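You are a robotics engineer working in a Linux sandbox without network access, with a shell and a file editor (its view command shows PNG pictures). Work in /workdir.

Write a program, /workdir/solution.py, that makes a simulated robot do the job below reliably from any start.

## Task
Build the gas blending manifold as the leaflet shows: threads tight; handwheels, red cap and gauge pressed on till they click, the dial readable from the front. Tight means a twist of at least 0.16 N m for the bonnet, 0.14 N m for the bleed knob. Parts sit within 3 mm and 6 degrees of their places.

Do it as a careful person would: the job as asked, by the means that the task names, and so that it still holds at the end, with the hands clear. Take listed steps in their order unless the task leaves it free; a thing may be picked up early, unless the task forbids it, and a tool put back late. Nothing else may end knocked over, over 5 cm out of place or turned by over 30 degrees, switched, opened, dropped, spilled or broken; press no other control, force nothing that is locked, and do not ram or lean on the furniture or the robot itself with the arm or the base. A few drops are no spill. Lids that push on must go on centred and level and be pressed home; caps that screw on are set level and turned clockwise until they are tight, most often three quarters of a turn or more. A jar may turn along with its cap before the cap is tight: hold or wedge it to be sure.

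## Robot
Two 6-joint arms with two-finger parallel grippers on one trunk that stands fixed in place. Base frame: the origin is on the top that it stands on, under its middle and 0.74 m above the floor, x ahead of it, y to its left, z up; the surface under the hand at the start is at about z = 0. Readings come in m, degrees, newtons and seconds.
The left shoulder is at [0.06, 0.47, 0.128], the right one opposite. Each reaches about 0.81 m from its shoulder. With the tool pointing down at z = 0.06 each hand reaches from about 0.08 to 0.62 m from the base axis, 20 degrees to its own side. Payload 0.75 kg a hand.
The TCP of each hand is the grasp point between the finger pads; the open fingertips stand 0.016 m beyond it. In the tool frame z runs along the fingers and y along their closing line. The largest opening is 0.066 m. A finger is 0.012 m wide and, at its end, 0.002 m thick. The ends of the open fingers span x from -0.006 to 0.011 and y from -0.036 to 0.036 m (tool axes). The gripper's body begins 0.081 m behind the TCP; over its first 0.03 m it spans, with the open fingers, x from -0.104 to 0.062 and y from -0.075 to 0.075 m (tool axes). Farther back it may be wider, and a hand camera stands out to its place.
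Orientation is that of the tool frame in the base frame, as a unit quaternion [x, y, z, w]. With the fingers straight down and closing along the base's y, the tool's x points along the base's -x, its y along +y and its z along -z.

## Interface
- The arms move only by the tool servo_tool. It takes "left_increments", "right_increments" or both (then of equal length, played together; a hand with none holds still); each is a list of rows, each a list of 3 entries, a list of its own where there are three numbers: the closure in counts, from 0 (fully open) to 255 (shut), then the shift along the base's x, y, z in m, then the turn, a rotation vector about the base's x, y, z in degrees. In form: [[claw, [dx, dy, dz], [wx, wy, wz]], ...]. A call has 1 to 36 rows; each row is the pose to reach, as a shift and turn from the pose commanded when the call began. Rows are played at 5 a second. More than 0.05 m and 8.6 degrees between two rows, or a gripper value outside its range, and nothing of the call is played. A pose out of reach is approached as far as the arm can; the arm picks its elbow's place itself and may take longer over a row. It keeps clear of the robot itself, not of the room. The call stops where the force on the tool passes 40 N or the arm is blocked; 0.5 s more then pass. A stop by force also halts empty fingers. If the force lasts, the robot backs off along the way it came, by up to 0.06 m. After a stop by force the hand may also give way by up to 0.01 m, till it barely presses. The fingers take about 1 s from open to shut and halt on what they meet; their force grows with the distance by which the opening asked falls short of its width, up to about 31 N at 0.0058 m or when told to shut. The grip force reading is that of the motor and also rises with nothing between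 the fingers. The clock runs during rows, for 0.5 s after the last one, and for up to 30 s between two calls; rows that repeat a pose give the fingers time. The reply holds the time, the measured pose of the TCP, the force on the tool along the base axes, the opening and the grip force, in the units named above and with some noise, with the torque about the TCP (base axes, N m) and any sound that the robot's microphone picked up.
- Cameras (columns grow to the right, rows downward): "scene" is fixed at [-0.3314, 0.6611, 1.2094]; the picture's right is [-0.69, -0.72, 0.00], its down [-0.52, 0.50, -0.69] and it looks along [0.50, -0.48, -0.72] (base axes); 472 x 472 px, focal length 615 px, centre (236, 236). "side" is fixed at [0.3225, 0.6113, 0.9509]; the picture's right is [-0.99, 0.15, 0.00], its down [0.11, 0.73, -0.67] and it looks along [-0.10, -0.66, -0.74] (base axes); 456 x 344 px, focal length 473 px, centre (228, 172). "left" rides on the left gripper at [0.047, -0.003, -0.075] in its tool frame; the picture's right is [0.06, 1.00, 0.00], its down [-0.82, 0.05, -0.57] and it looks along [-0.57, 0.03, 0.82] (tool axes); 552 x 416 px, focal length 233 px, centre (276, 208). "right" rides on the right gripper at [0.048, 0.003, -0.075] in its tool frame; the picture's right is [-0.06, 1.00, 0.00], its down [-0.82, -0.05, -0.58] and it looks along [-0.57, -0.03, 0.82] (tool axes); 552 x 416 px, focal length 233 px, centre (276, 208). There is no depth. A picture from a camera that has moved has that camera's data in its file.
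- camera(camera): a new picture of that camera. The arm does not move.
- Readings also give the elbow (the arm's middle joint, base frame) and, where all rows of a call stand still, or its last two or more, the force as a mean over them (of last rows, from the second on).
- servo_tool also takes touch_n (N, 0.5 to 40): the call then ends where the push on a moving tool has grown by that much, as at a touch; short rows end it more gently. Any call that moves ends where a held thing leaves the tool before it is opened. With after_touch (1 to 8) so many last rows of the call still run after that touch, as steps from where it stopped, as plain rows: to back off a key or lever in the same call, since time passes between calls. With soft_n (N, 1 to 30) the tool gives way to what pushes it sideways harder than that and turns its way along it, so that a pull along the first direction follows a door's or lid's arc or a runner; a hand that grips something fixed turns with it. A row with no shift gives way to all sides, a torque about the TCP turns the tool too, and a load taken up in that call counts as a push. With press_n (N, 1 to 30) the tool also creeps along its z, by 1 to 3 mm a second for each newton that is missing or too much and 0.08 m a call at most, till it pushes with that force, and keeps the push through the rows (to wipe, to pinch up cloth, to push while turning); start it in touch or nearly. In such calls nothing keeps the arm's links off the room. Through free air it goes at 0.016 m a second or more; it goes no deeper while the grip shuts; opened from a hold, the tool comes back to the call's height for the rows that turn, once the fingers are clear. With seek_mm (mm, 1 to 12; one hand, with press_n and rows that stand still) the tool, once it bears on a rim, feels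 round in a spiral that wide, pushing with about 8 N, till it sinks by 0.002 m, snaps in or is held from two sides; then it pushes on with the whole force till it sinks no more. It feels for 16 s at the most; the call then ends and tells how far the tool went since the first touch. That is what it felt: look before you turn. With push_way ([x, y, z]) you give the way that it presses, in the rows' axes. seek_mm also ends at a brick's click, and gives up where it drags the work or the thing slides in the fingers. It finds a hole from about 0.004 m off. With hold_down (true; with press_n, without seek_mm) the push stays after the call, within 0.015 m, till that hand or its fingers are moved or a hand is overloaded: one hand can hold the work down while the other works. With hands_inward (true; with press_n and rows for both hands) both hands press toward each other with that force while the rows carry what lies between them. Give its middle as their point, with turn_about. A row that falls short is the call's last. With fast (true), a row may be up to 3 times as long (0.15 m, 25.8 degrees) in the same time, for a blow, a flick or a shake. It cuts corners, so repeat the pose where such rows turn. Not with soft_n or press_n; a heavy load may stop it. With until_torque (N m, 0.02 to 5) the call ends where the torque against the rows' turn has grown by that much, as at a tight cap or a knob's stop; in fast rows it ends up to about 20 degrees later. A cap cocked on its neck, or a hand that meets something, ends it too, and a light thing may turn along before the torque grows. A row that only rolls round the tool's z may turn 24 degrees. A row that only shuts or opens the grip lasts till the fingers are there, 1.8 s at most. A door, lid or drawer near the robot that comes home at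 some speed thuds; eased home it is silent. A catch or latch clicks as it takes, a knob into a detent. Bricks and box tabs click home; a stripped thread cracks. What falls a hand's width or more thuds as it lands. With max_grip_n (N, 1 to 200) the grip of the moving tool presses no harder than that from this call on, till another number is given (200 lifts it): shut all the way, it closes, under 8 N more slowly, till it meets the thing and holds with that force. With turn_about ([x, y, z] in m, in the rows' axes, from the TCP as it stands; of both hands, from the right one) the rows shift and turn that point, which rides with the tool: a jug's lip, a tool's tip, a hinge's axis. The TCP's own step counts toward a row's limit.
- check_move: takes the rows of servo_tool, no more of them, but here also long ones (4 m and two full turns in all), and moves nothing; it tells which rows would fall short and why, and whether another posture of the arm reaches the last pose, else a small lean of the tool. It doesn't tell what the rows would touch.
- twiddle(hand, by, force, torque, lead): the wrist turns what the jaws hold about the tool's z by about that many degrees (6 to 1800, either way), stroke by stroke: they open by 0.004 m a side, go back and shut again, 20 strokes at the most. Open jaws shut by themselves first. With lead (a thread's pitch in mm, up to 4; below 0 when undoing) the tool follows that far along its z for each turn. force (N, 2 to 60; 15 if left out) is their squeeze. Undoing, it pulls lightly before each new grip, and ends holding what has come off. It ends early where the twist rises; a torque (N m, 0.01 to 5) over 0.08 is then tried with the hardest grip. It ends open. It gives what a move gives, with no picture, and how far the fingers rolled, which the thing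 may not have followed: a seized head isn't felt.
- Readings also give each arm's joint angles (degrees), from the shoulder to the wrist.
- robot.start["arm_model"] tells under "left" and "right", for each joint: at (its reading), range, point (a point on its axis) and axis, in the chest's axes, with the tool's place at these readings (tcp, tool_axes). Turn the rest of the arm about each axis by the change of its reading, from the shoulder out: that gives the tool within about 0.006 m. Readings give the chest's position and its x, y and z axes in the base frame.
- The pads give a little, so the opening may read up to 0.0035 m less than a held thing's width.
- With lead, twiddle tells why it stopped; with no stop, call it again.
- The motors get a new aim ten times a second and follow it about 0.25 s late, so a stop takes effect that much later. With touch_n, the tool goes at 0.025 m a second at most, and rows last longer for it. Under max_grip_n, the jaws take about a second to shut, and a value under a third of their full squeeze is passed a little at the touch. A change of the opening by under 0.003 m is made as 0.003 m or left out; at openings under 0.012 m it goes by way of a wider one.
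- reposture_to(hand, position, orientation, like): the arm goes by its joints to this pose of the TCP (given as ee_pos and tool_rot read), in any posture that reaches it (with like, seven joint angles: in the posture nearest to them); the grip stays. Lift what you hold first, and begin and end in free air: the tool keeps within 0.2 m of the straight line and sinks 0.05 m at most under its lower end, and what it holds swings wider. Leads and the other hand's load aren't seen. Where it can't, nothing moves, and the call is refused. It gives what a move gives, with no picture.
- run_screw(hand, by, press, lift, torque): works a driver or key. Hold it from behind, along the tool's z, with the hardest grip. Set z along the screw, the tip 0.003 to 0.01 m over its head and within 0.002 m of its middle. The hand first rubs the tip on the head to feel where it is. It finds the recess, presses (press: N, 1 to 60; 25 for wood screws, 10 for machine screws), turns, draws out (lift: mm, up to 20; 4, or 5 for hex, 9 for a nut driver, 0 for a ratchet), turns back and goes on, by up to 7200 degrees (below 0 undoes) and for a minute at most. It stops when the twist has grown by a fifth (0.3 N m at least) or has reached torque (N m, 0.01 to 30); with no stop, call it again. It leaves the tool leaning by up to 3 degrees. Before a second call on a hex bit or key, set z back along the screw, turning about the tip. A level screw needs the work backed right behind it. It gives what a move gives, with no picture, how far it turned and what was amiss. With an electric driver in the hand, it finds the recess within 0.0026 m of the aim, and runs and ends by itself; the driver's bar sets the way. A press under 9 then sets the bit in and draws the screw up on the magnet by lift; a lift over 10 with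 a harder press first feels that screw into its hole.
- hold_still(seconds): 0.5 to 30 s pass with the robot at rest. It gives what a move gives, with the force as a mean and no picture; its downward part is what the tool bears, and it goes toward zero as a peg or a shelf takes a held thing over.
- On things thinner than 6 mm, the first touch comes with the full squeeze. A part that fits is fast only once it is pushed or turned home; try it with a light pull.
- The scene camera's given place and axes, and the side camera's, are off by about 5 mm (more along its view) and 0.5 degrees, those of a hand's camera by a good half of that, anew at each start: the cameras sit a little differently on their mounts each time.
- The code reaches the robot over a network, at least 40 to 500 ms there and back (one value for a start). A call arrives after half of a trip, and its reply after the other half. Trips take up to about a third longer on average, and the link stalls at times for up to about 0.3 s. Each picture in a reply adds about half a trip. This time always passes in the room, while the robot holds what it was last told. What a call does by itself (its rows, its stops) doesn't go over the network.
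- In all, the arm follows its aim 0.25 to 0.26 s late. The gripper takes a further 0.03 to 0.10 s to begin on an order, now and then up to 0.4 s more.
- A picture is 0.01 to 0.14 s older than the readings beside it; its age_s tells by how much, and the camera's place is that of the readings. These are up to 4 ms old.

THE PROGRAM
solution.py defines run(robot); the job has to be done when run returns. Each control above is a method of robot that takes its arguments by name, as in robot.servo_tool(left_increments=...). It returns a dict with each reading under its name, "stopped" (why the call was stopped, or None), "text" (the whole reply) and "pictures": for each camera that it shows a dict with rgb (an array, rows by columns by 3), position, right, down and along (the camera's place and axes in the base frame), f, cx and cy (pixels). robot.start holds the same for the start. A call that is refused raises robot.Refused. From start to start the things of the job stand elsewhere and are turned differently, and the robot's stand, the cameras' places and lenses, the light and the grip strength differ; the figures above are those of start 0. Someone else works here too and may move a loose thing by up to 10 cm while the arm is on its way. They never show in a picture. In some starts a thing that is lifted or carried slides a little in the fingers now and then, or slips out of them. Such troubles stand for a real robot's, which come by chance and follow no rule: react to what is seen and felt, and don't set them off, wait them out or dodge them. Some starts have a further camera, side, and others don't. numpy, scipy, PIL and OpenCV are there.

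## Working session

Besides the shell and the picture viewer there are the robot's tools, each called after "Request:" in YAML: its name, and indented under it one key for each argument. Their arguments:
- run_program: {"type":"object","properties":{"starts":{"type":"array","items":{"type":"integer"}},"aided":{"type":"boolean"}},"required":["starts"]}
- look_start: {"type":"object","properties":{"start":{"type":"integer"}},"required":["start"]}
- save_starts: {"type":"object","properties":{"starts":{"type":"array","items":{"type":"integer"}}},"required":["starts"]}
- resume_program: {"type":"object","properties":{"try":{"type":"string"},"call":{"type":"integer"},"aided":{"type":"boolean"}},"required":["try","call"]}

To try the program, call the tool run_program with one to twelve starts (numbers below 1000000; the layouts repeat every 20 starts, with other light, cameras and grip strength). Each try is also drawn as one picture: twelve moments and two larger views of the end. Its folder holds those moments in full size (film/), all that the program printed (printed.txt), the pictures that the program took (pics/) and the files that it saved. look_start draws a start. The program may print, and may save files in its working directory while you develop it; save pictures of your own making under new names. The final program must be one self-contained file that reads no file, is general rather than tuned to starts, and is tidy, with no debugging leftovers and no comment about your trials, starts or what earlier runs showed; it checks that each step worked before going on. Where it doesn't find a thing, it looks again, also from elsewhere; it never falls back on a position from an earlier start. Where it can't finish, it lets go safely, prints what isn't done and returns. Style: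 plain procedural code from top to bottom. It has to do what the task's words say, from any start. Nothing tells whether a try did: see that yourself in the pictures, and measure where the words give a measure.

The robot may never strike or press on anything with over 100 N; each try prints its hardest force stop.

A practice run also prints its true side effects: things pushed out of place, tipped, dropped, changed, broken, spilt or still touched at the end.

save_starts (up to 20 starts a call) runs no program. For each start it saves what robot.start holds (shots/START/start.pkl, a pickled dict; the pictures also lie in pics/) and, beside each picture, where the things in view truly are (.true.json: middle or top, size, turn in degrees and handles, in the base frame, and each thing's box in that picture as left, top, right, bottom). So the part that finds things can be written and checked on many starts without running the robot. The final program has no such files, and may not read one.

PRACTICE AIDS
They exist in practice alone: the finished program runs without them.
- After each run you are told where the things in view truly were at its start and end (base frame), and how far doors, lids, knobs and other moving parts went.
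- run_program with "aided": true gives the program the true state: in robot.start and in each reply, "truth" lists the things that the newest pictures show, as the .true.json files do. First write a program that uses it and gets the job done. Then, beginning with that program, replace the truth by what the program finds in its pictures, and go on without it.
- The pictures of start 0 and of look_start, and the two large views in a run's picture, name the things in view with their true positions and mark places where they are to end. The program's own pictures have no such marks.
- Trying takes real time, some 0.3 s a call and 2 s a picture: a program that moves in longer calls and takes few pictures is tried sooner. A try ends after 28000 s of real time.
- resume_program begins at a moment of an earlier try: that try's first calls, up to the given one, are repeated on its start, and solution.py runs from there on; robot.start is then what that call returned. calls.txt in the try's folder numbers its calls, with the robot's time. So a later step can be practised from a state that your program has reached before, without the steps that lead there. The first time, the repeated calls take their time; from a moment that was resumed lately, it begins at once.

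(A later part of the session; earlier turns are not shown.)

```bash
cd /workdir && cat src/b_vis.py src/d_arm.py
```

```text
# ---------------------------------------------------------------- shapes and outline fitting

def loft(rings, tint=None, group=None, weight=1.0, spacing=2.0):
    """A convex solid through counter-clockwise rings; a single ring is a flat marking.

    Its edges are sampled, each sample with the two faces that meet there. The tint is the
    mix of red, green and blue that is higher inside the outline than outside; a tint of
    zeros takes any change of colour, and None makes a solid that only hides others.
    """
    rings = np.array(rings, float)
    ahead = np.roll(rings, -1, axis=1)
    up = unit(np.cross(rings[0] - rings[0].mean(0), ahead[0] - rings[0].mean(0)).sum(0))
    n = rings.shape[1]
    sides = unit(np.cross(ahead[1:] - rings[:-1], rings[1:] - ahead[:-1]))
    faces = np.concatenate([np.tile(-up, (1, n, 1)), sides, np.tile(up, (1, n, 1))])
    start = np.concatenate([rings, rings[:-1]]).reshape(-1, 3)
    end = np.concatenate([ahead, rings[1:]]).reshape(-1, 3)
    one = np.concatenate([faces[:-1], sides]).reshape(-1, 3)
    other = np.concatenate([faces[1:], np.roll(sides, 1, axis=1)]).reshape(-1, 3)
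    length = np.linalg.norm(end - start, axis=1)
    count = np.ceil(length / spacing - 0.013).astype(int).clip(1)
    edge = np.repeat(np.arange(len(start)), count)
    along = (np.arange(len(edge)) - np.repeat(np.cumsum(count) - count, count) + 0.5) / count[edge]
    normals = np.vstack([sides.reshape(-1, 3), -up, up])
    corners = rings.reshape(-1, 3)
    middle = corners.mean(0)
    return dict(points=start[edge] + along[:, None] * (end - start)[edge],
                tangents=unit(end - start)[edge], one=one[edge], other=other[edge],
                weights=weight * (length / count)[edge] / spacing, normals=normals,
                offsets=(corners @ normals.T).max(0), middle=middle, flat=len(rings) == 1,
                radius=np.linalg.norm(corners - middle, axis=1).max(), tint=tint, group=group)


def circle(x, y, z, radius, n=32):
    a = np.arange(n) * 2 * np.pi / n
    return np.c_[x + radius * np.cos(a), y + radius * np.sin(a), np.full(n, z)]


def rectangle(x0, x1, y0, y1, z):
    return [(x0, y0, z), (x1, y0, z), (x1, y1, z), (x0, y1, z)]


def moved(solids, pose, **changes):
    """The solids put at a pose."""
    spin, out = pose[:3, :3].T, []
    for s in solids:
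        s = dict(s, points=carry(pose, s["points"]), middle=carry(pose, s["middle"]), **changes)
        for key in ("tangents", "one", "other", "normals"):
            s[key] = s[key] @ spin
        s["offsets"] = s["offsets"] + s["normals"] @ pose[:3, 3]
        out.append(s)
    return out


def pixels(view, points):
    """Where points, given in the camera's axes, lie in the picture."""
    return points[..., :2] / np.maximum(points[..., 2:], 1e-3) * view["f"] + view["centre"]


def entry_depth(solid, points, margin):
    """How far towards each point (as a share of the way) the line of sight enters the solid."""
    depth = np.full(len(points), np.inf)
    miss = np.linalg.norm(np.cross(unit(points), solid["middle"]), axis=1)
    near = miss < solid["radius"] + 2 * margin
    slope = points[near] @ solid["normals"].T
    cross = (solid["offsets"] + margin) / np.where(np.abs(slope) < 1e-9, 1e-9, slope)
    enter = np.where(slope < 0, cross, 0).max(1)
    leave = np.where(slope < 0, np.inf, cross).min(1)
    depth[near] = np.where(enter < leave, enter, np.inf)
    return depth


def outline(view, solids, pose, screens=(), whole=False):
    """The visible outline samples of solids that stand at a pose in the camera's axes."""
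    solids = moved(solids, pose)
    height, width = view["rgb"].shape[:2]
    found = []
    for number, s in enumerate(solids):
        if s["tint"] is None:
            continue
        p = s["points"]
        back, front = (p * s["one"]).sum(1) > 0, (p * s["other"]).sum(1) < 0
        keep = back & front if s["flat"] else back == front
        at = pixels(view, p)
        keep &= (p[:, 2] > 15) & (whole | (at > 3).all(1) & (at < [width - 4, height - 4]).all(1))
        index = np.flatnonzero(keep)
        across = np.cross(p[index], s["tangents"][index])
        across *= -np.sign(across @ s["middle"])[:, None]
        seen = np.linalg.norm(across, axis=1) / np.linalg.norm(p[index], axis=1)
        found.append(np.c_[p[index], unit(across[:, :2]), np.tile(s["tint"], (len(index), 1)),
                           s["weights"][index] * seen, np.full(len(index), number), index])
    found = np.vstack(found)
    points, owner = found[:, :3], found[:, 9].astype(int)
    outside = points + 0.003 * points[:, 2:] * np.c_[found[:, 3:5], np.zeros(len(found))]
    keep = np.ones(len(found), bool)
    for number, s in enumerate(solids):
        if not s["flat"]:
            kin = np.array([s["group"] is not None and t["group"] == s["group"] for t in solids])
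            depth = entry_depth(s, outside, 0.0)
            keep &= (owner == number) | (depth > np.where(kin[owner], 1e3, 0.975))
    for s in screens:
        keep &= entry_depth(s, points, s.get("margin", 1.0)) > 1.0
    found = found[keep]
    return dict(points=found[:, :3], normals=found[:, 3:5], tints=found[:, 5:8],
                weights=found[:, 8], owner=owner[keep], index=found[:, 10].astype(int))


def edge_profiles(view, line, reach):
    """The strength of the expected edge along each sample's normal, every half pixel."""
    steps = np.arange(-reach - 1, reach + 1.25, 0.5)
    at = pixels(view, line["points"])[:, None] + steps[None, :, None] * line["normals"][:, None]
    colours = cv2.remap(view["smooth"], at.astype(np.float32), None, cv2.INTER_CUBIC,
                        borderMode=cv2.BORDER_REPLICATE)
    change = colours[:, :-4] + colours[:, 1:-3] - colours[:, 3:-1] - colours[:, 4:]
    strength = np.where(line["tints"].any(1)[:, None], (change * line["tints"][:, None]).sum(2),
                        np.linalg.norm(change, axis=2) / 2.5)
    level = 12 + cv2.blur(colours.mean(2), (13, 1))[:, 2:-2]
    peak = np.zeros_like(strength)
    a, b, c = strength[:, :-2], strength[:, 1:-1], strength[:, 2:]
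    free = cv2.remap(view["free"], at[:, 3:-3].astype(np.float32), None, cv2.INTER_NEAREST)
    top = (b > a) & (b >= c) & (b > 0) & (free > 0)
    peak[:, 1:-1] = np.where(top, b, 0) / level[:, 1:-1]
    place = np.tile(steps[2:-2], (len(at), 1))
    place[:, 1:-1] += np.where(top, 0.25 * (a - c) / np.minimum(a - 2 * b + c, -1e-6), 0)
    return place, peak


def outline_slopes(view, line, pivot):
    """How each sample moves along its normal when the solids shift or turn about the pivot."""
    p, n = line["points"], line["normals"]
    pull = np.c_[n, -(n * p[:, :2]).sum(1) / p[:, 2]] * (view["f"] / p[:, 2:])
    return np.c_[pull, np.radians(np.cross(p - pivot, pull))]


def fit_outline(view, solids, pose, spread, reaches, screens=(), pivot=(0, 0, 0)):
    """Moves solids from a guessed pose (in the camera's axes) till their outline lies on edges.

    The spread says how far off the guess may be along and about the solids' own axes, about
    the pivot. The result holds the pose, the share of the outline that was found and its length.
    """
    guess = pose @ shift(*pivot)
    axes = np.kron(np.eye(2), guess[:3, :3])
    prior = axes @ np.diag(1 / np.square(spread, dtype=float)) @ axes.T
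    for reach in reaches:
        line = outline(view, solids, pose, screens)
        if len(line["points"]) < 6:
            return dict(pose=pose, share=0.0, length=0.0, line=line, hit=line["weights"] * 0,
                        covariance=np.linalg.inv(prior))
        place, contrast = edge_profiles(view, line, reach)
        strength = contrast ** 2 / (contrast ** 2 + 0.17 ** 2)
        centre = carry(pose, pivot)
        slopes = outline_slopes(view, line, centre)
        off = gap(guess, pose @ shift(*pivot))
        step, rows = np.zeros(6), np.arange(len(place))
        for width in np.geomspace(reach / 1.5, max(0.6, reach / 8), 8):
            score = strength / (1 + ((place - (slopes @ step)[:, None]) / width) ** 2) ** 2
            best = score.argmax(1)
            hit, target = score[rows, best], place[rows, best]
            weights = hit * line["weights"] / max(width, 1.0) ** 2
            normal = slopes.T @ (slopes * weights[:, None]) + prior
            step = np.linalg.solve(normal, slopes.T @ (weights * target) - prior @ off)
        pose = shift(*centre) @ nudge(step) @ shift(*-centre) @ pose
    length = line["weights"].sum()
    near = 1 / (1 + ((place - (slopes @ step)[:, None]) / 0.8) ** 4)
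    hit = (near * contrast ** 2 / (contrast ** 2 + 0.08 ** 2)).max(1)
    return dict(pose=pose, share=hit @ line["weights"] / length, length=length, line=line, hit=hit,
                covariance=np.linalg.inv(normal))


def make_view(picture):
    """A picture with its camera's data; edges count only in its free pixels."""
    axes = np.eye(4)
    axes[:3, :3] = Rotation.from_matrix(np.c_[picture["right"], picture["down"], picture["along"]]).as_matrix()
    axes[:3, 3] = 1000 * np.asarray(picture["position"])
    rgb = np.asarray(picture["rgb"])
    return dict(rgb=rgb, smooth=cv2.GaussianBlur(rgb.astype(np.float32), (0, 0), 0.7), read=axes,
                f=picture["f"], centre=np.array([picture["cx"], picture["cy"]]) - 0.5,
                free=np.ones(rgb.shape[:2], np.uint8))


def outline_scores(view, line, moves, blur):
    """The share of an outline that lies near edges after each of many moves (in the camera's axes)."""
    if blur not in view:
        soft = cv2.GaussianBlur(view["smooth"], (0, 0), blur)
        slopes = np.stack(np.gradient(soft, axis=(1, 0)), axis=2)
        view[blur] = slopes * (2.5 * np.hypot(blur, 1) / (12 + soft.mean(2)))[..., None, None]
    height, width = view["rgb"].shape[:2]
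    ends = line["points"] + 0.002 * line["points"][:, 2:] * np.c_[line["normals"], 0 * line["weights"]]
    scores = []
    for some in np.array_split(moves, len(moves) * len(ends) // 200000 + 1):
        at, out = (pixels(view, p @ some[:, :3, :3].transpose(0, 2, 1) + some[:, None, :3, 3])
                   for p in (line["points"], ends))
        column, row = np.rint(at).astype(int).transpose(2, 0, 1)
        inside = (column >= 0) & (column < width) & (row >= 0) & (row < height)
        where = row.clip(0, height - 1), column.clip(0, width - 1)
        inside &= view["free"][where] > 0
        change = np.einsum("mpdc,mpd->mpc", view[blur][where], unit(at - out))
        strength = np.where(line["tints"].any(1), (change * line["tints"]).sum(2),
                            np.linalg.norm(change, axis=2) / 2.5)
        scores.append((inside * strength / (np.abs(strength) + 0.2)) @ line["weights"])
    return np.concatenate(scores) / line["weights"].sum()


# ---------------------------------------------------------------- the arm

SHOULDER = np.array([60.0, -470.0, 128.2])
LINKS = [(2, (0, 0, 0)), (1, (60, 0, 300)), (1, (0, 0, 300)), (2, (0, 0, 0)), (1, (0, 0, 200)), (2, (0, 0, 0))]
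PLAY = np.array([0.14, 0.6, 0.4, 0.04, 0.12, 0.2])
SAG = np.array([0.0, -0.2, 0.0, 0.0, -0.85, 0.0])
RANGES = np.array([(-170, 170), (-100, 68), (24, 172), (-150, 150), (14, 122), (-165, 165)])
LENS = shift(47.6, 2.9, -75.2) @ turn(2, 93.45) @ turn(0, -35.12)


def forward(joints, with_slopes=False):
    """The right tool's pose at these joint angles, and how it changes with each of them."""
    pose, points, axes = shift(*SHOULDER), [], []
    for angle, (axis, link) in zip(joints, LINKS):
        points.append(pose[:3, 3])
        axes.append(pose[:3, axis])
        pose = pose @ turn(axis, angle) @ shift(*link)
    if not with_slopes:
        return pose
    return pose, np.c_[np.radians(np.cross(axes, pose[:3, 3] - points)), axes].T


def backward(pose, joints):
    """The joint angles for a pose that lie nearest to the given ones."""
    for _ in range(40):
        now, slopes = forward(joints, True)
        step = np.linalg.solve(slopes.T @ slopes + 1e-5 * np.eye(6), slopes.T @ gap(now, pose))
        joints = joints + step.clip(-15, 15)
        if np.abs(step).max() < 1e-4:
            return joints
    raise OutOfReach("a pose is out of reach")


def bearing(pose):
    """The direction in which a pose lies from the shoulder."""
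    return np.degrees(np.arctan2(pose[1, 3] - SHOULDER[1], pose[0, 3] - SHOULDER[0]))


def posture(pose):
    """The joint angles for a pose, or None where they would come near a limit."""
    if np.linalg.norm(carry(pose, (0, 0, -200)) - SHOULDER) > 602:
        return None
    roll = wrap(bearing(pose) - heading(pose @ turn(2, 90)) + 90)
    try:
        joints = backward(pose, np.array([bearing(pose), 0, 90, 0, 80, roll]))
    except OutOfReach:
        return None
    return joints if (joints > RANGES[:, 0]).all() and (joints < RANGES[:, 1]).all() else None


def upright(x, y, z, yaw, lean=0.0):
    """A tool pose that points down, or leans its tip towards the yaw's direction."""
    return shift(x, y, z) @ turn(2, yaw) @ turn(1, 180 - lean)


def tool_pose(rig):
    return forward(rig.joints + rig.offsets)


def take_reading(rig, reply):
    pose = shift(*1000 * np.array(reply["right_ee_pos"]))
    pose[:3, :3] = Rotation.from_quat(reply["right_tool_rot"]).as_matrix()
    rig.joints = backward(pose, np.delete(reply["right_joint angles"], 2))
    rig.opening = 1000 * reply["right_grip_width"]
    rig.clicked = rig.clicked or "snap" in reply.get("text", "")
    rig.reply = reply
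    return reply


def play_rows(rig, aims, claws=None, **options):
    """Commands a series of joint angles, as steps from the command that stands."""
    start, rows = forward(rig.joints + rig.slack + SAG), []
    for aim, claw in zip(aims, claws or [rig.claw] * len(aims)):
        step = gap(start, forward(aim + SAG))
        rows.append([int(claw), (step[:3] / 1000).tolist(), step[3:].tolist()])
    return take_reading(rig, rig.robot.servo_tool(right_increments=rows, **options))


def route(rig, goals, stride, swing):
    """Joint readings along straight lines through the goals."""
    pose, joints, path = tool_pose(rig), rig.joints + rig.offsets, [rig.joints]
    for goal in goals:
        way = gap(pose, goal)
        count = int(max(np.linalg.norm(way[:3]) / stride, np.linalg.norm(way[3:]) / swing)) + 1
        for share in np.arange(1, count + 1) / count:
            between = shift(*pose[:3, 3]) @ nudge(share * way) @ shift(*-pose[:3, 3]) @ pose
            joints = backward(between, joints)
            path.append(joints - rig.offsets)
        pose = goal


def lead(path):
    """Commands for a path that run ahead of each joint by its friction."""
    return path[1:] + PLAY * np.clip(np.diff(path, axis=0) / 0.01, -1, 1)


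def follow(rig, aims, goal, trust, **options):
    """Commands joint angles that are to lead to a goal.

    The share of the miss that trust gives is put down to the arm, and the next move makes up for it.
    """
    for first in range(0, len(aims), 36):
        some = aims[first:first + 36]
        reply = play_rows(rig, some, **options)
        rig.slack = some[-1] - rig.joints
        if reply["stopped"]:
            rig.slack = -SAG
            if "until_torque" in options and "torque" in reply["stopped"]:
                return reply
            raise Trouble("the arm was stopped: " + reply["stopped"])
    rig.slack -= trust * (goal - rig.joints)
    return reply


def move(rig, *goals, stride=30.0, relax=True, trust=1.0, **options):
    """Moves through the goals; relaxed, it leaves the joints unstrained, so that they do not creep."""
    path = route(rig, goals, stride, 18.0 if "fast" in options else 6.5)
    aims = list(lead(path))
    return follow(rig, aims + [aims[-1], aims[-1], path[-1]] * relax, path[-1], trust, **options)


def sink(rig, goal, point, trust=0.4):
    """A short, exact move down to a goal, for the sake of one point of the tool.

    Shoulder and elbow never turn back, as their friction would spoil the move; the wrist makes up for them.
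    """
    joints = rig.joints + rig.offsets
    pose, slopes = forward(joints, True)
    slopes[:3] += np.radians(np.cross(slopes[3:].T, pose[:3, :3] @ point)).T
    slopes *= np.array([3, 3, 2, 1, 1, 1])[:, None]
    least = [-np.inf, 0, 0, -np.inf, -np.inf, -np.inf]
    step = lsq_linear(slopes, slopes @ (backward(goal, joints) - joints), (least, np.inf), "bvls").x
    play = PLAY * np.clip(step / 0.01, -1, 1)
    play[1:3] = PLAY[1:3]
    count = int(np.linalg.norm(gap(pose, goal)[:3]) / 6) + 1
    aims = [rig.joints + play + step * (i + 1) / count for i in range(count)]
    return follow(rig, aims, rig.joints + step, trust)


def travel(rig, *goals):
    """Moves to distant poses, and turns the wrist the way that its joints allow."""
    joints = posture(goals[0])
    if joints is None:
        raise OutOfReach("a pose is out of reach")
    count, stations = int(np.abs(joints - rig.joints).max() / 40) + 1, []
    for share in np.arange(1, count) / count:
        stations.append(forward(rig.joints + share * (joints - rig.joints)))
        stations[-1][:3, 3] = ((1 - share) * tool_pose(rig) + share * goals[0])[:3, 3]
    return move(rig, *stations, *goals)


def claw_counts(opening):
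    return round(255 * (1 - min(opening, 66) / 66))


def set_claw(rig, opening, **options):
    """Eases the joints, then opens or shuts the fingers."""
    aim, before = rig.joints, rig.claw
    rig.claw = claw_counts(opening)
    reply = play_rows(rig, [aim] * 4, [before, before, rig.claw, rig.claw], **options)
    rig.slack = aim - rig.joints
    return reply


def lift(rig, height, **options):
    return move(rig, shift(0, 0, height) @ tool_pose(rig), **options)
```

```bash
cd /workdir && cat src/e_look.py src/f_survey.py src/g_plan.py
```

```text
# ---------------------------------------------------------------- looking

def look(rig):
    """A new picture of the hand's camera, with the camera's place as calibrated."""
    view = make_view(rig.robot.camera(camera="right")["pictures"]["right"])
    tool = view["read"] @ inv(LENS)
    rig.biases.append((tool - forward(rig.joints))[:3, 3])
    view["joints"] = backward(shift(*-np.median(rig.biases, axis=0)) @ tool, rig.joints)
    rig.joints, rig.slack = view["joints"], rig.slack + rig.joints - view["joints"]
    view["camera"] = tool_pose(rig) @ rig.lens
    view["screens"] = moved(hand_screens(rig.opening), inv(rig.lens))
    view["load"] = [s for part in rig.parts if part.holder == "hand"
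                    for s in moved(SHAPES[part.kind], inv(rig.lens) @ part.pose, margin=1.5)]
    return view


def best_fit(view, solids, guesses, *settings, **options):
    fits = [fit_outline(view, solids, guess, *settings, **options) for guess in guesses]
    return max(fits, key=lambda fit: fit["share"] * min(fit["length"], 150))


def calibrate_lens(rig, view):
    """Finds where the camera sits on the hand from the outline of the fingers."""
    solids, guess, steps = finger_shape(rig.opening), inv(LENS), np.arange(-9, 9.1, 1.5)
    moves = np.array([shift(x, y, z) for x in steps for y in steps for z in steps[::2]])
    scores = outline_scores(view, outline(view, solids, guess), moves, 2.0)
    fit = best_fit(view, solids, moves[np.argsort(-scores)[:3]] @ guess, (5, 5, 5, 0.3, 0.3, 0.3), (5, 3, 2))
    if fit["share"] > 0.7:
        rig.lens = inv(fit["pose"])
        view["camera"] = tool_pose(rig) @ rig.lens
        view["screens"] = moved(hand_screens(rig.opening), fit["pose"])
    return fit["share"] > 0.7


def candidates(view, solids, middle, span, step, yaws, count):
    """The likeliest distinct poses (in the camera's axes) of a thing that stands round a pose, with scores."""
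    seen = inv(view["camera"]) @ middle
    line = outline(view, solids, seen, whole=True)
    thin = np.flatnonzero(line["weights"] > 0)
    line = {key: values[thin[::len(thin) // 120 + 1]] for key, values in line.items()}
    steps = np.arange(-span, span + 0.1, step)
    places = np.array([(x, y, yaw) for x in steps for y in steps for yaw in yaws])
    poses = np.array([turn(2, yaw) for yaw in yaws] * len(steps) ** 2)
    poses[:, :2, 3] = places[:, :2]
    poses = seen @ poses
    blur = round(2.4 * step * view["f"] / np.linalg.norm(seen[:3, 3])) / 4
    scores, found = outline_scores(view, line, poses @ inv(seen), blur), []
    for _ in range(count):
        best = scores.argmax()
        found.append((scores[best], poses[best]))
        scores[np.abs(places - places[best]).max(1) < 2.5 * step] = -1
    return found


def thing_shape(rig, name):
    """A mat or the block with the parts that are known to be on it."""
    solids = list(rig.bare[name])
    for part in rig.parts:
        if part.holder == name:
            solids += moved(SHAPES[part.kind], part.pose, group=id(part))
    return solids


def level(pose):
    return shift(pose[0, 3], pose[1, 3], 0) @ turn(2, heading(pose))


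def calibrate_arm(rig):
    """Finds the errors of the joint readings, and the things' places, that agree with all sightings."""
    names = sorted({name for name, _, _ in rig.sightings})

    def places(values):
        return {name: shift(x, y, 0) @ turn(2, yaw) for name, (x, y, yaw) in zip(names, values[6:].reshape(-1, 3))}

    def misfit(values):
        poses = places(values)
        errors = [gap(forward(joints + values[:6]), poses[name] @ tool) / [1, 1, 1, 0.3, 0.3, 0.3]
                  for name, joints, tool in rig.sightings]
        return np.r_[np.ravel(errors), values[:6] / [1.5, 0.5, 0.5, 4, 2.5, 2.5]]

    guess = [(*rig.places[name][:2, 3], heading(rig.places[name])) for name in names]
    values = least_squares(misfit, np.r_[rig.offsets, np.ravel(guess)], loss="soft_l1", f_scale=2).x
    rig.offsets = values[:6]
    rig.places.update(places(values))


def discover(rig, view, name, near, span):
    """Searches a picture for the block or a mat round a pose, and gives its pose there or None."""
    solids = thing_shape(rig, name)
    marks = solids[2:8] if name == "block" else solids
    guesses = [inv(view["camera"]) @ near]
    if span:
        guesses += [pose for _, pose in candidates(view, marks, near, span, 6.0, np.arange(-32, 33, 4), 5)]
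    fit = best_fit(view, solids, guesses, (15, 15, 15, 3, 3, 4), (10, 6, 4, 3), view["screens"] + view["load"])
    pose = view["camera"] @ fit["pose"]
    keep_fit(view, fit) #dev
    if fit["share"] < 0.55 or fit["length"] < 100 or pose[2, 2] < 0.985:
        return None
    rig.places[name] = level(pose)
    return pose


def locate(rig, view, name, focus, reaches):
    """The pose of the block or a mat as this picture shows it round a point of it, or None."""
    guess = inv(view["camera"]) @ rig.places[name]
    for settings in ((2, 2, 1.5, 0.4, 0.4, 0.6), reaches), ((8, 8, 3, 0.6, 0.6, 3), (24, 12, 6, 3, 2)):
        fit = fit_outline(view, thing_shape(rig, name), guess, *settings, view["screens"] + view["load"], focus)
        if fit["share"] > 0.5 and fit["length"] > 60:
            pose = view["camera"] @ fit["pose"]
            keep_fit(view, fit); note('sight', name, f"{fit['share']:.2f}/{fit['length']:.0f}", gap(rig.places[name] @ shift(*focus), pose @ shift(*focus))) #dev
            rig.places[name] = level(pose @ shift(*focus)) @ shift(-focus[0], -focus[1], 0)
            return pose
    note('NOT LOCATED', name, f"{fit['share']:.2f}/{fit['length']:.0f}") #dev
    return None


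def dial_turn(view, pose):
    """How far the dial of a gauge (at a pose in the camera's axes) is turned, by its needle at zero."""
    needle = [(r, 0, 44.8) for r in np.arange(4, 16, 0.5)]
    tail = [(-r, side, 44.8) for r in range(4, 9) for side in (-0.6, 0, 0.6)]
    angles = np.arange(-180, 180)
    at = pixels(view, np.array([carry(pose @ turn(2, 135 + angle), needle + tail) for angle in angles]))
    light = cv2.remap(view["smooth"], at.astype(np.float32), None, cv2.INTER_LINEAR).mean(2)
    return angles[(light ** 3).mean(1).argmin()]


def fit_part(view, kind, guesses, spread, reaches=(4, 2, 2), screens=()):
    """Fits a part's outline from guessed poses in the base frame, and gives its pose and the share found.

    The spread is along and about level axes through the part's middle, of which y is its own.
    """
    tilt = np.degrees(np.arctan2(-guesses[0][2, 0], guesses[0][2, 2]))
    inner = turn(1, tilt) @ shift(0, 0, -MIDDLES[kind])
    fit = best_fit(view, moved(SHAPES[kind], inner), inv(view["camera"]) @ np.array(guesses) @ inv(inner),
                   spread, reaches, view["screens"] + list(screens))
    pose = view["camera"] @ fit["pose"] @ inner
    if DEV.verbose: note('  fit', kind, f"{fit['share']:.2f}/{fit['length']:.0f}", gap(np.eye(4), inner @ inv(guesses[0]) @ pose @ inv(inner)), dial_turn(view, fit["pose"] @ inner) if kind == 'gauge' else ''); keep_fit(view, fit) #dev
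    if kind == "gauge" and slant(pose) < 20:
        pose = pose @ turn(2, dial_turn(view, fit["pose"] @ inner))
    return pose, fit["share"] * (fit["length"] > 10)


# ---------------------------------------------------------------- getting ready

def new_rig(robot):
    """All that the program knows about the arm and the things."""
    rig = SimpleNamespace(robot=robot, offsets=np.zeros(6), slack=np.zeros(6), lens=LENS, claw=0,
                          clicked=False, biases=[], places={}, sightings=[], parts=[], bare={"block": block_shape()})
    for name, (half_width, pockets) in MATS.items():
        rig.bare[name] = mat_shape(half_width, pockets)
        rig.parts += [SimpleNamespace(kind=kind, holder=name, pose=shift(x, y, z), last_rest=(name, shift(x, y, z)),
                                      stray=False, in_place=False) for kind, x, y, z in pockets]
    take_reading(rig, robot.start)
    return rig


def park_left_arm(rig):
    """Takes the left hand out of the right arm's way."""
    way = np.array([0.35, 0.47, 0.3]) - rig.reply["left_ee_pos"]
    if way[1] > 0.1:
        count = int(np.linalg.norm(way) / 0.04) + 1
        rig.robot.servo_tool(left_increments=[[0, (way * (i + 1) / count).tolist(), [0, 0, 0]] for i in range(count)])


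def calibrate_on(rig, view, name, near, span):
    """Searches a picture for the block or a mat, and calibrates the arm on it."""
    pose = discover(rig, view, name, near, span)
    if pose is not None:
        rig.sightings.append((name, view["joints"], inv(pose) @ view["camera"] @ inv(rig.lens)))
        calibrate_arm(rig)
    return pose is not None


def survey(rig):
    """Finds the block and the mats, and calibrates the camera and the arm on the way."""
    park_left_arm(rig)
    lens_known = False
    spots = [(320, -250), (280, -150), (280, -350), (350, -200), (250, -250)]
    for x, y in spots:
        move(rig, upright(x, y, 250, 0))
        view = look(rig)
        lens_known = lens_known or calibrate_lens(rig, view)
        if lens_known and calibrate_on(rig, view, "block", shift(x, y, 0), 130):
            break
    else:
        raise Trouble("the block was not found")
    block = rig.places["block"]
    for y, yaw, lean in (60, 0, 20), (-60, 0, 0), (0, 50, 10):
        move(rig, block @ upright(10, y, 150, yaw, lean))
        calibrate_on(rig, look(rig), "block", rig.places["block"], 0)
    for name, side, yaw, lean in ("valve mat", 1, 50, 15), ("manifold mat", -1, 0, 0):
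        for x, y in (0, 280), (0, 220), (-60, 280), (60, 280), (0, 340):
            middle = shift(block[0, 3] + x, block[1, 3] + side * y, 0)
            move(rig, middle @ upright(0, 0, 200, yaw, lean))
            if calibrate_on(rig, look(rig), name, middle, 90):
                break
        else:
            raise Trouble(f"the {name} was not found")


# ---------------------------------------------------------------- choosing poses of the hand

CARRY_HEIGHT = 125.0


def obstacles(rig, spared=None):
    """Points all over the block, the nests and the parts that are not in the hand."""
    solids = [s for name in rig.places for s in moved(rig.bare[name], rig.places[name])]
    solids += [s for part in rig.parts if part.holder in rig.places and part is not spared
               for s in moved(SHAPES[part.kind], rig.places[part.holder] @ part.pose)]
    return np.vstack([s["points"][::2] for s in solids if not s["flat"]])


def floor_height(rig, point):
    """The height of what lies under a point: the block, its plate, a mat or the table."""
    tops = [("block", 21, 161, BODY_TOP), ("block", 48, 167, 10.9)]
    for name, x, y, height in tops + [(name, 115, half_width, MAT_TOP) for name, (half_width, _) in MATS.items()]:
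        if (np.abs(carry(inv(rig.places[name]), point)[:2]) < (x, y)).all():
            return height
    return 0.0


def risk(rig, pose, hand, points):
    """A cost for how near the hand at a pose comes to the points, the floor and the room round the work."""
    points = carry(inv(pose), points)
    room = min((points @ s["normals"].T - s["offsets"]).max(1).min() for s in hand)
    body = carry(pose, np.vstack([s["points"] for s in HAND_BODY]))
    lowest = body[body[:, 2].argmin()]
    room = min(room, lowest[2] - min(floor_height(rig, lowest), MAT_TOP) - 3)
    middle = np.mean([rig.places[name][0, 3] for name in MATS])
    beyond = (np.abs(body[:, 0] - middle) - 0.4 * body[:, 2]).max() - 160
    return 30 * max(0.0, 2 - room) + 2 * max(0.0, beyond)


def choose(rig, options, opening, spared=None, rise=0.0):
    """Of options that are a cost and tool poses, the cheapest whose poses are clear and in reach, also when raised."""
    points, hand, best, least = obstacles(rig, spared), hand_screens(opening) + HAND_BODY, None, np.inf
    for option in sorted(options, key=lambda option: option[0]):
        cost, *poses = option
        if cost < least and all(posture(shift(0, 0, z) @ pose) is not None for pose in poses for z in (0, rise)):
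            cost += sum(risk(rig, pose, hand, points) for pose in poses)
            if cost < least:
                best, least = option, cost
    if best is None:
        raise OutOfReach("no pose of the hand reaches there")
    note('  chose', round(least), 'of which risk', round(least - best[0]), 'at', best[1][:3, 3], 'yaw', round(wrap(heading(best[1] @ turn(2, 90)) - 90)), 'lean', round(np.degrees(np.arctan2(-best[1][2, 0], -best[1][2, 2]))), posture(best[1]).round()) #dev
    return best[1]


def rise_clear(rig):
    """Lifts the hand straight up till it, and what it holds, can pass over everything."""
    held = [carry(part.pose, s["points"]) for part in rig.parts if part.holder == "hand" for s in SHAPES[part.kind]]
    low = carry(tool_pose(rig), np.vstack([FINGER_TIP] + held))[:, 2].min()
    if low < CARRY_HEIGHT - 15:
        lift(rig, CARRY_HEIGHT - 5 - low, stride=15)


def overlook(rig, spot, distance, aslant=False):
    """A picture of a spot from above or aslant, with the spot in the part that the open fingers leave free."""
    back = shift(0.21 * distance - 47.6, 0, 75 - 0.98 * distance)
    ahead = bearing(shift(*spot))
    options = [(abs(abs(yaw) - 80 * aslant) + 3 * abs(lean - 30 * aslant), upright(*spot, ahead + yaw, lean) @ back)
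               for yaw in (0, -40, 40, -80, 80) for lean in (-12, 0, 15, 30, 45)]
    goal = choose(rig, options, 66)
    rise_clear(rig)
    if all(part.holder != "hand" for part in rig.parts):
        rig.claw = 0
    travel(rig, shift(0, 0, max(0.0, CARRY_HEIGHT + 10 - goal[2, 3])) @ goal, goal)
    return look(rig)


def rediscover(rig, name):
    """Looks for the block or a mat round the place where it was last seen, and gives the picture and its pose."""
    last = rig.places[name]
    for x, y in (0, 0), (-70, 0), (70, 0), (0, -90), (0, 90):
        near = shift(x, y, 0) @ last
        view = overlook(rig, near[:3, 3], 300)
        place = discover(rig, view, name, near, 110)
        if place is not None:
            return view, place
    raise Trouble(f"the {name} was not found")
```

```bash
cd /workdir && cat src/h_find.py src/i_hand.py
```

```text
# ---------------------------------------------------------------- keeping track of the loose parts

def resting(kind, tilt):
    """The pose of a part that rests at a tilt, with its middle over the origin."""
    pose = turn(1, tilt) @ shift(0, 0, -MIDDLES[kind])
    return shift(0, 0, -min(carry(pose, s["points"])[:, 2].min() for s in SHAPES[kind])) @ pose


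def lose(part, pose, why):
    part.holder, part.pose, part.in_place = None, pose, False
    raise Trouble(f"the {part.kind} {why}")


def screens_round(rig, view, part, name, place):
    """What of the block or a mat, and of the other parts on it, can hide a part."""
    solids = moved(rig.bare[name], np.eye(4), margin=0.0)
    for other in rig.parts:
        if other.holder == name and other is not part and not other.in_place:
            solids += moved(SHAPES[other.kind], other.pose, margin=1.0)
    return moved([s for s in solids if not s["flat"]], inv(view["camera"]) @ place)


def sight_part(rig, view, part, name, pose, place):
    """Fits a part that should rest at a pose on the block or a mat; a stray one is first sought round that pose."""
    guesses = [place @ pose]
    if part.stray:
        frame = level(guesses[0] @ shift(0, 0, MIDDLES[part.kind]))
        inner = inv(frame) @ guesses[0]
        found = candidates(view, moved(SHAPES[part.kind], inner), frame, 9, 1.5, np.arange(-16, 17, 8), 3)
        guesses += [view["camera"] @ seen @ inner for _, seen in found]
    return fit_part(view, part.kind, guesses, (1, 1, 0.1, 0.5, 0.5, 0.1 + 5 * part.stray),
                    screens=screens_round(rig, view, part, name, place))


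def check_loose_parts(rig, view, name, place):
    """Makes sure that the loose parts on a mat, as far as the picture shows their places, are still there."""
    for part in rig.parts:
        if part.holder == name and not part.in_place:
            solids, seen = SHAPES[part.kind], inv(view["camera"]) @ place @ part.pose
            screens = view["screens"] + screens_round(rig, view, part, name, place)
            shown = outline(view, solids, seen, screens)["weights"].sum()
            if shown > max(12, 0.5 * outline(view, solids, seen, whole=True)["weights"].sum()):
                DEV.verbose = False #dev
                _, share = sight_part(rig, view, part, name, part.pose, place)
                DEV.verbose = True; DEV.shares.append((len(DEV.views) - 1, part.kind, round(float(share), 2))) #dev
                if share < 0.3:
                    lose(part, place @ part.pose, "is not where it was")


def mask_known(rig, view):
    """A copy of a picture in which the edges of the block, the mats and the known parts do not count."""
    free = np.ones_like(view["free"])
    height, width = free.shape
    for name, place in rig.places.items():
        for s in moved(thing_shape(rig, name), inv(view["camera"]) @ place):
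            p = s["points"]
            shown = (p[:, 2] > 15) & (((p * s["one"]).sum(1) < 0) | ((p * s["other"]).sum(1) < 0))
            at = pixels(view, p[shown]).round().astype(np.int32)
            if s["radius"] < 40 and len(at) > 2:
                cv2.fillConvexPoly(free, cv2.convexHull(at), 0)
            at = at[(at >= 0).all(1) & (at < (width, height)).all(1)]
            free[at[:, 1], at[:, 0]] = 0
    return dict(view, free=cv2.erode(free, np.ones((5, 5), np.uint8)))


def spot_part(rig, view, part, middles, span, step, count):
    """Where a picture may show a part round some points, as (share, pose), the likeliest first."""
    eye, taken, guesses = view["camera"][:3, 3], obstacles(rig, part)[::3], []
    for tilt in TILTS[part.kind]:
        for yaw in range(0, 360, 15) if tilt % 180 else [0]:
            lying = turn(2, yaw) @ resting(part.kind, tilt)
            solids = moved(SHAPES[part.kind], lying)
            for middle in middles:
                frame = shift(*middle[:2], floor_height(rig, middle))
                guesses += [(score, (view["camera"] @ pose)[:3, 3], tilt, lying)
                            for score, pose in candidates(view, solids, frame, span, step, [0], 2)]
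    found, tried = [], []
    DEV.verbose = False #dev
    for _, point, tilt, lying in sorted(guesses, key=lambda guess: -guess[0]):
        point = eye + (point - eye) * (floor_height(rig, point) - eye[2]) / (point[2] - eye[2])
        if sum(np.linalg.norm(point - other) < 10 and tilt == same for other, same in tried) >= 4:
            continue
        pose = shift(*point) @ lying
        inner = carry(inv(pose), taken)
        if any(((inner @ s["normals"].T - s["offsets"]).max(1) < -4).any() for s in SHAPES[part.kind]):
            continue
        tried.append((point, tilt))
        found.append(fit_part(view, part.kind, [pose], (3, 3, 0.3, 0.3, 0.3, 8 if tilt % 180 else 0.1))[::-1])
        if len(found) == count:
            break
    DEV.verbose = True; note('  spotted', [(round(float(h[0]), 2), h[1][:2, 3].round().tolist(), round(slant(h[1]))) for h in sorted(found, key=lambda hit: -hit[0])[:6]]) #dev
    return sorted(found, key=lambda hit: -hit[0])


def examine(rig, part, point):
    """The pose of a part near a point on which close pictures from two sides agree, or None."""
    views, poses = [], []
    for aslant in False, True:
        views.append(mask_known(rig, overlook(rig, point, 160, aslant)))
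        hits = spot_part(rig, views[-1], part, [point], 15, 1.5, 16)
        if not hits or hits[0][0] < 0.45:
            return None
        poses += [pose for _, pose in hits[:8]]
        point = carry(hits[0][1], (0, 0, MIDDLES[part.kind]))
    DEV.verbose = False #dev
    shares = [np.mean([fit_part(view, part.kind, [pose], (2, 2, 1, 2, 2, 5), (6, 3, 2))[1] for view in views])
              for pose in poses]
    DEV.verbose = True; note('  agreed', [(round(float(s), 2), round(slant(p)), round(heading(p @ turn(2, 90)))) for s, p in sorted(zip(shares, poses), key=lambda h: -h[0])[:8]]) #dev
    return poses[np.argmax(shares)] if max(shares) > 0.5 else None


def search(rig, part):
    """Searches the table for a part, outwards from where it was lost, and gives its pose."""
    lost = part.pose[:3, 3] * (1, 1, 0)
    middle = np.mean([rig.places[name][:3, 3] for name in MATS], axis=0)
    cells = [middle + (x, y, 0) for x in range(-240, 241, 60) for y in range(-540, 541, 60)]
    cells = np.array([lost] + sorted(cells, key=lambda cell: np.linalg.norm(cell - lost)))
    checked = []
    while len(cells):
        try:
            view = mask_known(rig, overlook(rig, cells[0], 290))
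        except OutOfReach:
            cells = cells[1:]
            continue
        corners = carry(inv(view["camera"]), cells[:, None] + rectangle(-30, 30, -30, 30, 10)).reshape(-1, 3)
        hidden = (np.abs(pixels(view, corners) - view["centre"]) > view["centre"]).any(1)
        hidden |= np.linalg.norm(corners, axis=1) > 390
        for screen in view["screens"]:
            hidden |= entry_depth(screen, corners, 0.0) < 1
        hidden = hidden.reshape(-1, 4).sum(1)
        hidden[0] = 0
        for share, pose in spot_part(rig, view, part, cells[hidden < 3], 30, 3.0, 40)[:6]:
            point = carry(pose, (0, 0, MIDDLES[part.kind]))
            if share > 0.42 and all(np.linalg.norm(point - other) > 15 for other in checked):
                checked.append(point)
                pose = examine(rig, part, point)
                if pose is not None:
                    return pose
        cells = cells[hidden > 0]
    raise Trouble(f"the {part.kind} was not found")


def find(rig, part):
    """Finds a lost part: where it last rested, or else anywhere on the table."""
    name, rest = part.last_rest
    view = overlook(rig, carry(rig.places[name] @ rest, (0, 0, MIDDLES[part.kind])), 160)
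    place = locate(rig, view, name, rest[:3, 3], (6, 3, 2))
    pose, share = sight_part(rig, view, part, name, rest, rig.places[name] if place is None else place)
    if share < 0.5:
        pose, part.stray = search(rig, part), True
        name = min(MATS, key=lambda mat: np.linalg.norm((rig.places[mat] - pose)[:3, 3]))
        place = None
    part.last_rest = part.holder, part.pose = name, inv(rig.places[name] if place is None else place) @ pose


# ---------------------------------------------------------------- taking a part

def grip_pose(kind, yaw, lean):
    """The tool's pose in the axes of an upright part that it grips."""
    contact = 5.0 if lean else 1.0 if kind in THREADS else 3.7
    return upright(0, 0, GRIPS[kind][1], yaw, lean) @ shift(-contact, 0, -16)


def upright_grips(kind, spot):
    """The tool poses, each with a cost, that grip a part which stands at a spot."""
    usual = GRIPS[kind][2]
    first = bearing(spot) - heading(spot) if usual else -heading(spot)
    yaws = [(abs(yaw) / 2, first + yaw) for yaw in range(-120, 121, 15)]
    if kind == "gauge":
        yaws = [(abs(yaw) + 5 * (side < 0), side + yaw) for side in (90, -90) for yaw in range(-30, 31, 15)]
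    return [(cost + 2 * abs(lean - usual), spot @ grip_pose(kind, yaw, lean))
            for cost, yaw in yaws for lean in (0, 20, 30, 40, 48)]


def cross_grip(kind, spot, yaw, lean, roll=0):
    """The tool's pose that grips a fallen part across its middle; at yaw 0 its tip leans to the part's top end."""
    middle = carry(spot, (0, 0, MIDDLES[kind]))
    ahead = heading(spot @ turn(2, 90)) - 90
    return shift(*middle) @ turn(2, ahead + yaw) @ turn(0, roll) @ turn(1, 180 - lean) @ shift(-3.7, 0, -12)


def fallen_grips(kind, spot):
    """The tool poses that grip a fallen part, cheapest where they lean by half of a quarter turn or of its tilt."""
    inverted, options = slant(spot) > 160, []
    for yaw in range(0, 360, 15 if inverted else 180):
        for lean in range(-52, 57, 3):
            for roll in [0] if inverted else [0, -15, 15]:
                pose = cross_grip(kind, spot, yaw, lean, roll)
                left = 180 - slant(inv(spot) @ pose) - 90 * inverted
                options.append(((left ** 2 + 0.85 * lean ** 2) / 90 + 4 * abs(roll), pose))
    return options


def choose_grip(rig, part, spot):
    """A grip, in the axes of a part that rests at a spot, for which the hand has room."""
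    opening = GRIPS[part.kind][0] + 18
    tips = np.vstack([FINGER_TIP + (0, side * opening / 2, 0) for side in (1, -1)])
    floor, options = floor_height(rig, carry(spot, (0, 0, MIDDLES[part.kind]))), []
    for cost, pose in (fallen_grips if part.fallen else upright_grips)(part.kind, spot):
        short = max(0.0, floor + 0.5 - carry(pose, tips)[:, 2].min())
        options.append((cost + (3 * short ** 2 if part.fallen else 50 * short), shift(0, 0, short) @ pose))
    return inv(spot) @ choose(rig, options, opening, part, CARRY_HEIGHT - spot[2, 3])


def squared(pose, kind):
    """A held part's pose as the flat pads leave it: midway between them and parallel to them."""
    x, _, z = carry(pose, (0, 0, MIDDLES[kind]))
    return shift(x, 0, z) @ turn(1, np.degrees(np.arctan2(pose[0, 2], pose[2, 2]))) @ shift(0, 0, -MIDDLES[kind])


def track(rig, view, part, slips, spread):
    """Corrects the held part's pose, which can only slide along the pads and swing between them."""
    if part.kind == "cap":  # the grip squeezes it out of its shape
        return
    forth, up, swing = spread
    guesses = [tool_pose(rig) @ part.pose @ slip for slip in slips]
    pose, share = fit_part(view, part.kind, guesses, (forth, 0.02, up, 0.02, swing, 0.02), (3, 2, 2))
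    if share > 0.45:
        part.pose = squared(inv(tool_pose(rig)) @ pose, part.kind)


def holds(rig, part):
    return rig.opening > GRIPS[part.kind][0] - 4.5


def check_hold(rig, part):
    if not holds(rig, part):
        raise Trouble(f"the {part.kind} slipped out of the fingers")


def review(rig, part):
    """Finds all lost parts, and makes sure from above that a part and its neighbours are where they were."""
    for other in rig.parts:
        if other.holder is None:
            find(rig, other)
    name, focus = part.holder, part.pose[:3, 3]
    view = overlook(rig, carry(rig.places[name], focus), 250)
    place = locate(rig, view, name, focus, (6, 3, 2))
    if place is None:
        view, place = rediscover(rig, name)
    check_loose_parts(rig, view, name, place)


def pick(rig, part):
    """Takes a part as it rests, and lifts it to the height for carrying."""
    name, width = part.holder, GRIPS[part.kind][0]
    spot = rig.places[name] @ part.pose
    part.fallen = slant(spot) > 20
    grip = choose_grip(rig, part, spot)
    rig.claw = claw_counts(width + 18)
    travel(rig, shift(0, 0, max(45, CARRY_HEIGHT - spot[2, 3])) @ spot @ grip, shift(0, 0, 40) @ spot @ grip)
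    for height, reaches in (9, (6, 3, 2)), (0.5, (3, 2)):
        view = look(rig)
        place = locate(rig, view, name, part.pose[:3, 3], reaches)
        if place is None:
            place = rig.places[name]
        else:
            check_loose_parts(rig, view, name, place)
        spot, share = sight_part(rig, view, part, name, part.pose, place)
        if share < 0.4:
            lose(part, place @ part.pose, "is not where it was")
        sink(rig, shift(0, 0, height) @ spot @ grip, FINGER_TIP[0], 0.7)
    for _ in range(3):
        note('   at', gap(spot @ grip, tool_pose(rig))) #dev
        if gap(spot @ grip, tool_pose(rig))[2] < 1:
            break
        sink(rig, spot @ grip, FINGER_TIP[0])
    set_claw(rig, 0)
    state(rig, 'closed') #dev
    if abs(rig.opening - width + 1) > 3:
        lose(part, spot, "was not gripped")
    part.grip_yaw = heading(inv(spot) @ tool_pose(rig) @ turn(2, 90)) - 90
    part.holder, part.pose = "hand", squared(inv(tool_pose(rig)) @ spot, part.kind)
    track(rig, look(rig), part, [shift(x, 0, 0) for x in (0, -1.5, 1.5)],
          (1.5, 1, 1) if part.fallen else (0.7, 0.05, 0.1))
    note('in hand', gap(np.eye(4), turn(2, -part.grip_yaw) @ grip @ part.pose), part.grip_yaw) #dev
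    move(rig, shift(0, 0, 15) @ tool_pose(rig), shift(0, 0, max(20, CARRY_HEIGHT - spot[2, 3])) @ tool_pose(rig),
         stride=15)
    check_hold(rig, part)


def foot_place(rig, part, axis):
    return (inv(axis) @ tool_pose(rig) @ part.pose)[:3, 3]


def lower(rig, part, axis, aim, low, step=2.5):
    """Lowers the held part, with its foot aimed beside an axis, till it is borne or low enough."""
    stalls, drag = 0, 4.0
    for _ in range(40):
        before = foot_place(rig, part, axis)[2]
        if before < low + 0.7 or stalls == 4:
            break
        down = min(step, before - low)
        force = sink(rig, axis @ shift(*aim, before - down) @ inv(part.pose), part.pose[:3, 3])["right_contact_force"][2]
        note('  down', foot_place(rig, part, axis), rig.reply['right_contact_force'], gap(axis, tool_pose(rig) @ part.pose)[3:5], extra(rig.reply)) #dev
        if before - foot_place(rig, part, axis)[2] > 0.4 * down:
            stalls, drag = 0, min(force, drag + 1)
        else:
            stalls = 4 if force > drag + 4 else stalls + 1
    check_hold(rig, part)
    return foot_place(rig, part, axis)


def let_go(rig, part):
    set_claw(rig, GRIPS[part.kind][0] + 14)
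    lift(rig, 35, stride=12)


def choose_rest(rig, part):
    """A pose for the held part on a free spot of a mat, as nearly upright as the hand can lean."""
    kind, taken, options = part.kind, obstacles(rig)[:, :2], []
    size = max(np.linalg.norm(s["points"] - (0, 0, MIDDLES[kind]), axis=1).max() for s in SHAPES[kind])
    rests = [(1.3 * tilt + 4 * off, resting(kind, tilt + off), side) for tilt in TILTS[kind]
             for off in ((0, 3) if tilt == 0 else (0,) if tilt == 180 else (0, 5, 10)) for side in (0, 180)]
    rests = [(cost, rest, turn(2, side)) for cost, rest, side in rests
             if slant(rest @ turn(2, side) @ inv(part.pose)) > 122]
    for name in MATS:
        for spot in carry(rig.places[name], [(x, y, MAT_TOP) for x in range(-75, 76, 30) for y in (-55, -27, 0, 27, 55)]):
            room = np.linalg.norm(taken - spot[:2], axis=1).min() - size
            far = np.linalg.norm(spot - tool_pose(rig)[:3, 3])
            for cost, rest, side in rests if room > 3 else []:
                for yaw in range(0, 360, 30):
                    pose = shift(*spot) @ turn(2, yaw) @ rest
                    again = [cross_grip(kind, pose, 180, 46)] if slant(pose) > 20 else []
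                    options.append((cost + far / 20 - min(room, 25), pose @ side @ inv(part.pose), *again))
    return choose(rig, options, GRIPS[kind][0] + 18, rise=CARRY_HEIGHT) @ part.pose


def set_down(rig, part):
    """Puts the held part down on a mat; where it comes to rest has to be seen anew."""
    rest = choose_rest(rig, part)
    name = min(MATS, key=lambda mat: np.linalg.norm((rig.places[mat] - rest)[:3, 3]))
    rest = inv(rig.places[name]) @ rest
    floor = shift(*carry(rest, (0, 0, MIDDLES[part.kind]))[:2], MAT_TOP)
    rise_clear(rig)
    travel(rig, *[shift(0, 0, z) @ rig.places[name] @ rest @ inv(part.pose) for z in (CARRY_HEIGHT - MAT_TOP, 25)])
    view = look(rig)
    place = locate(rig, view, name, floor[:3, 3], (6, 3, 2))
    place = rig.places[name] if place is None else place
    track(rig, view, part, [shift(x, 0, z) for x in (0, -3, 3) for z in (0, -3, 3)], (2, 2, 3))
    sole = SimpleNamespace(kind=part.kind, pose=part.pose @ inv(rest) @ floor)
    for low, step in (5, 12), (-4, 2):
        lower(rig, sole, place @ floor, np.zeros(2), low, step)
    part.holder, part.pose, part.stray = None, place @ rest, True
    tilt = min(TILTS[part.kind], key=lambda tilt: abs(tilt - slant(rest)))
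    top_end = rest[:2, 2]
    part.last_rest = name, floor @ turn(2, np.degrees(np.arctan2(*top_end[::-1]))) @ resting(part.kind, tilt)
    let_go(rig, part)


def take(rig, part):
    """Gets a part into the hand so that it can be mounted; a fallen one is first stood up, or just held so."""
    for _ in range(6):
        if part.holder != "hand":
            review(rig, part)
            pick(rig, part)
        if not part.fallen or part.kind in DROPPED_IN and slant(part.pose) > 122:
            return
        set_down(rig, part)
    raise Trouble(f"the {part.kind} could not be stood up")
```

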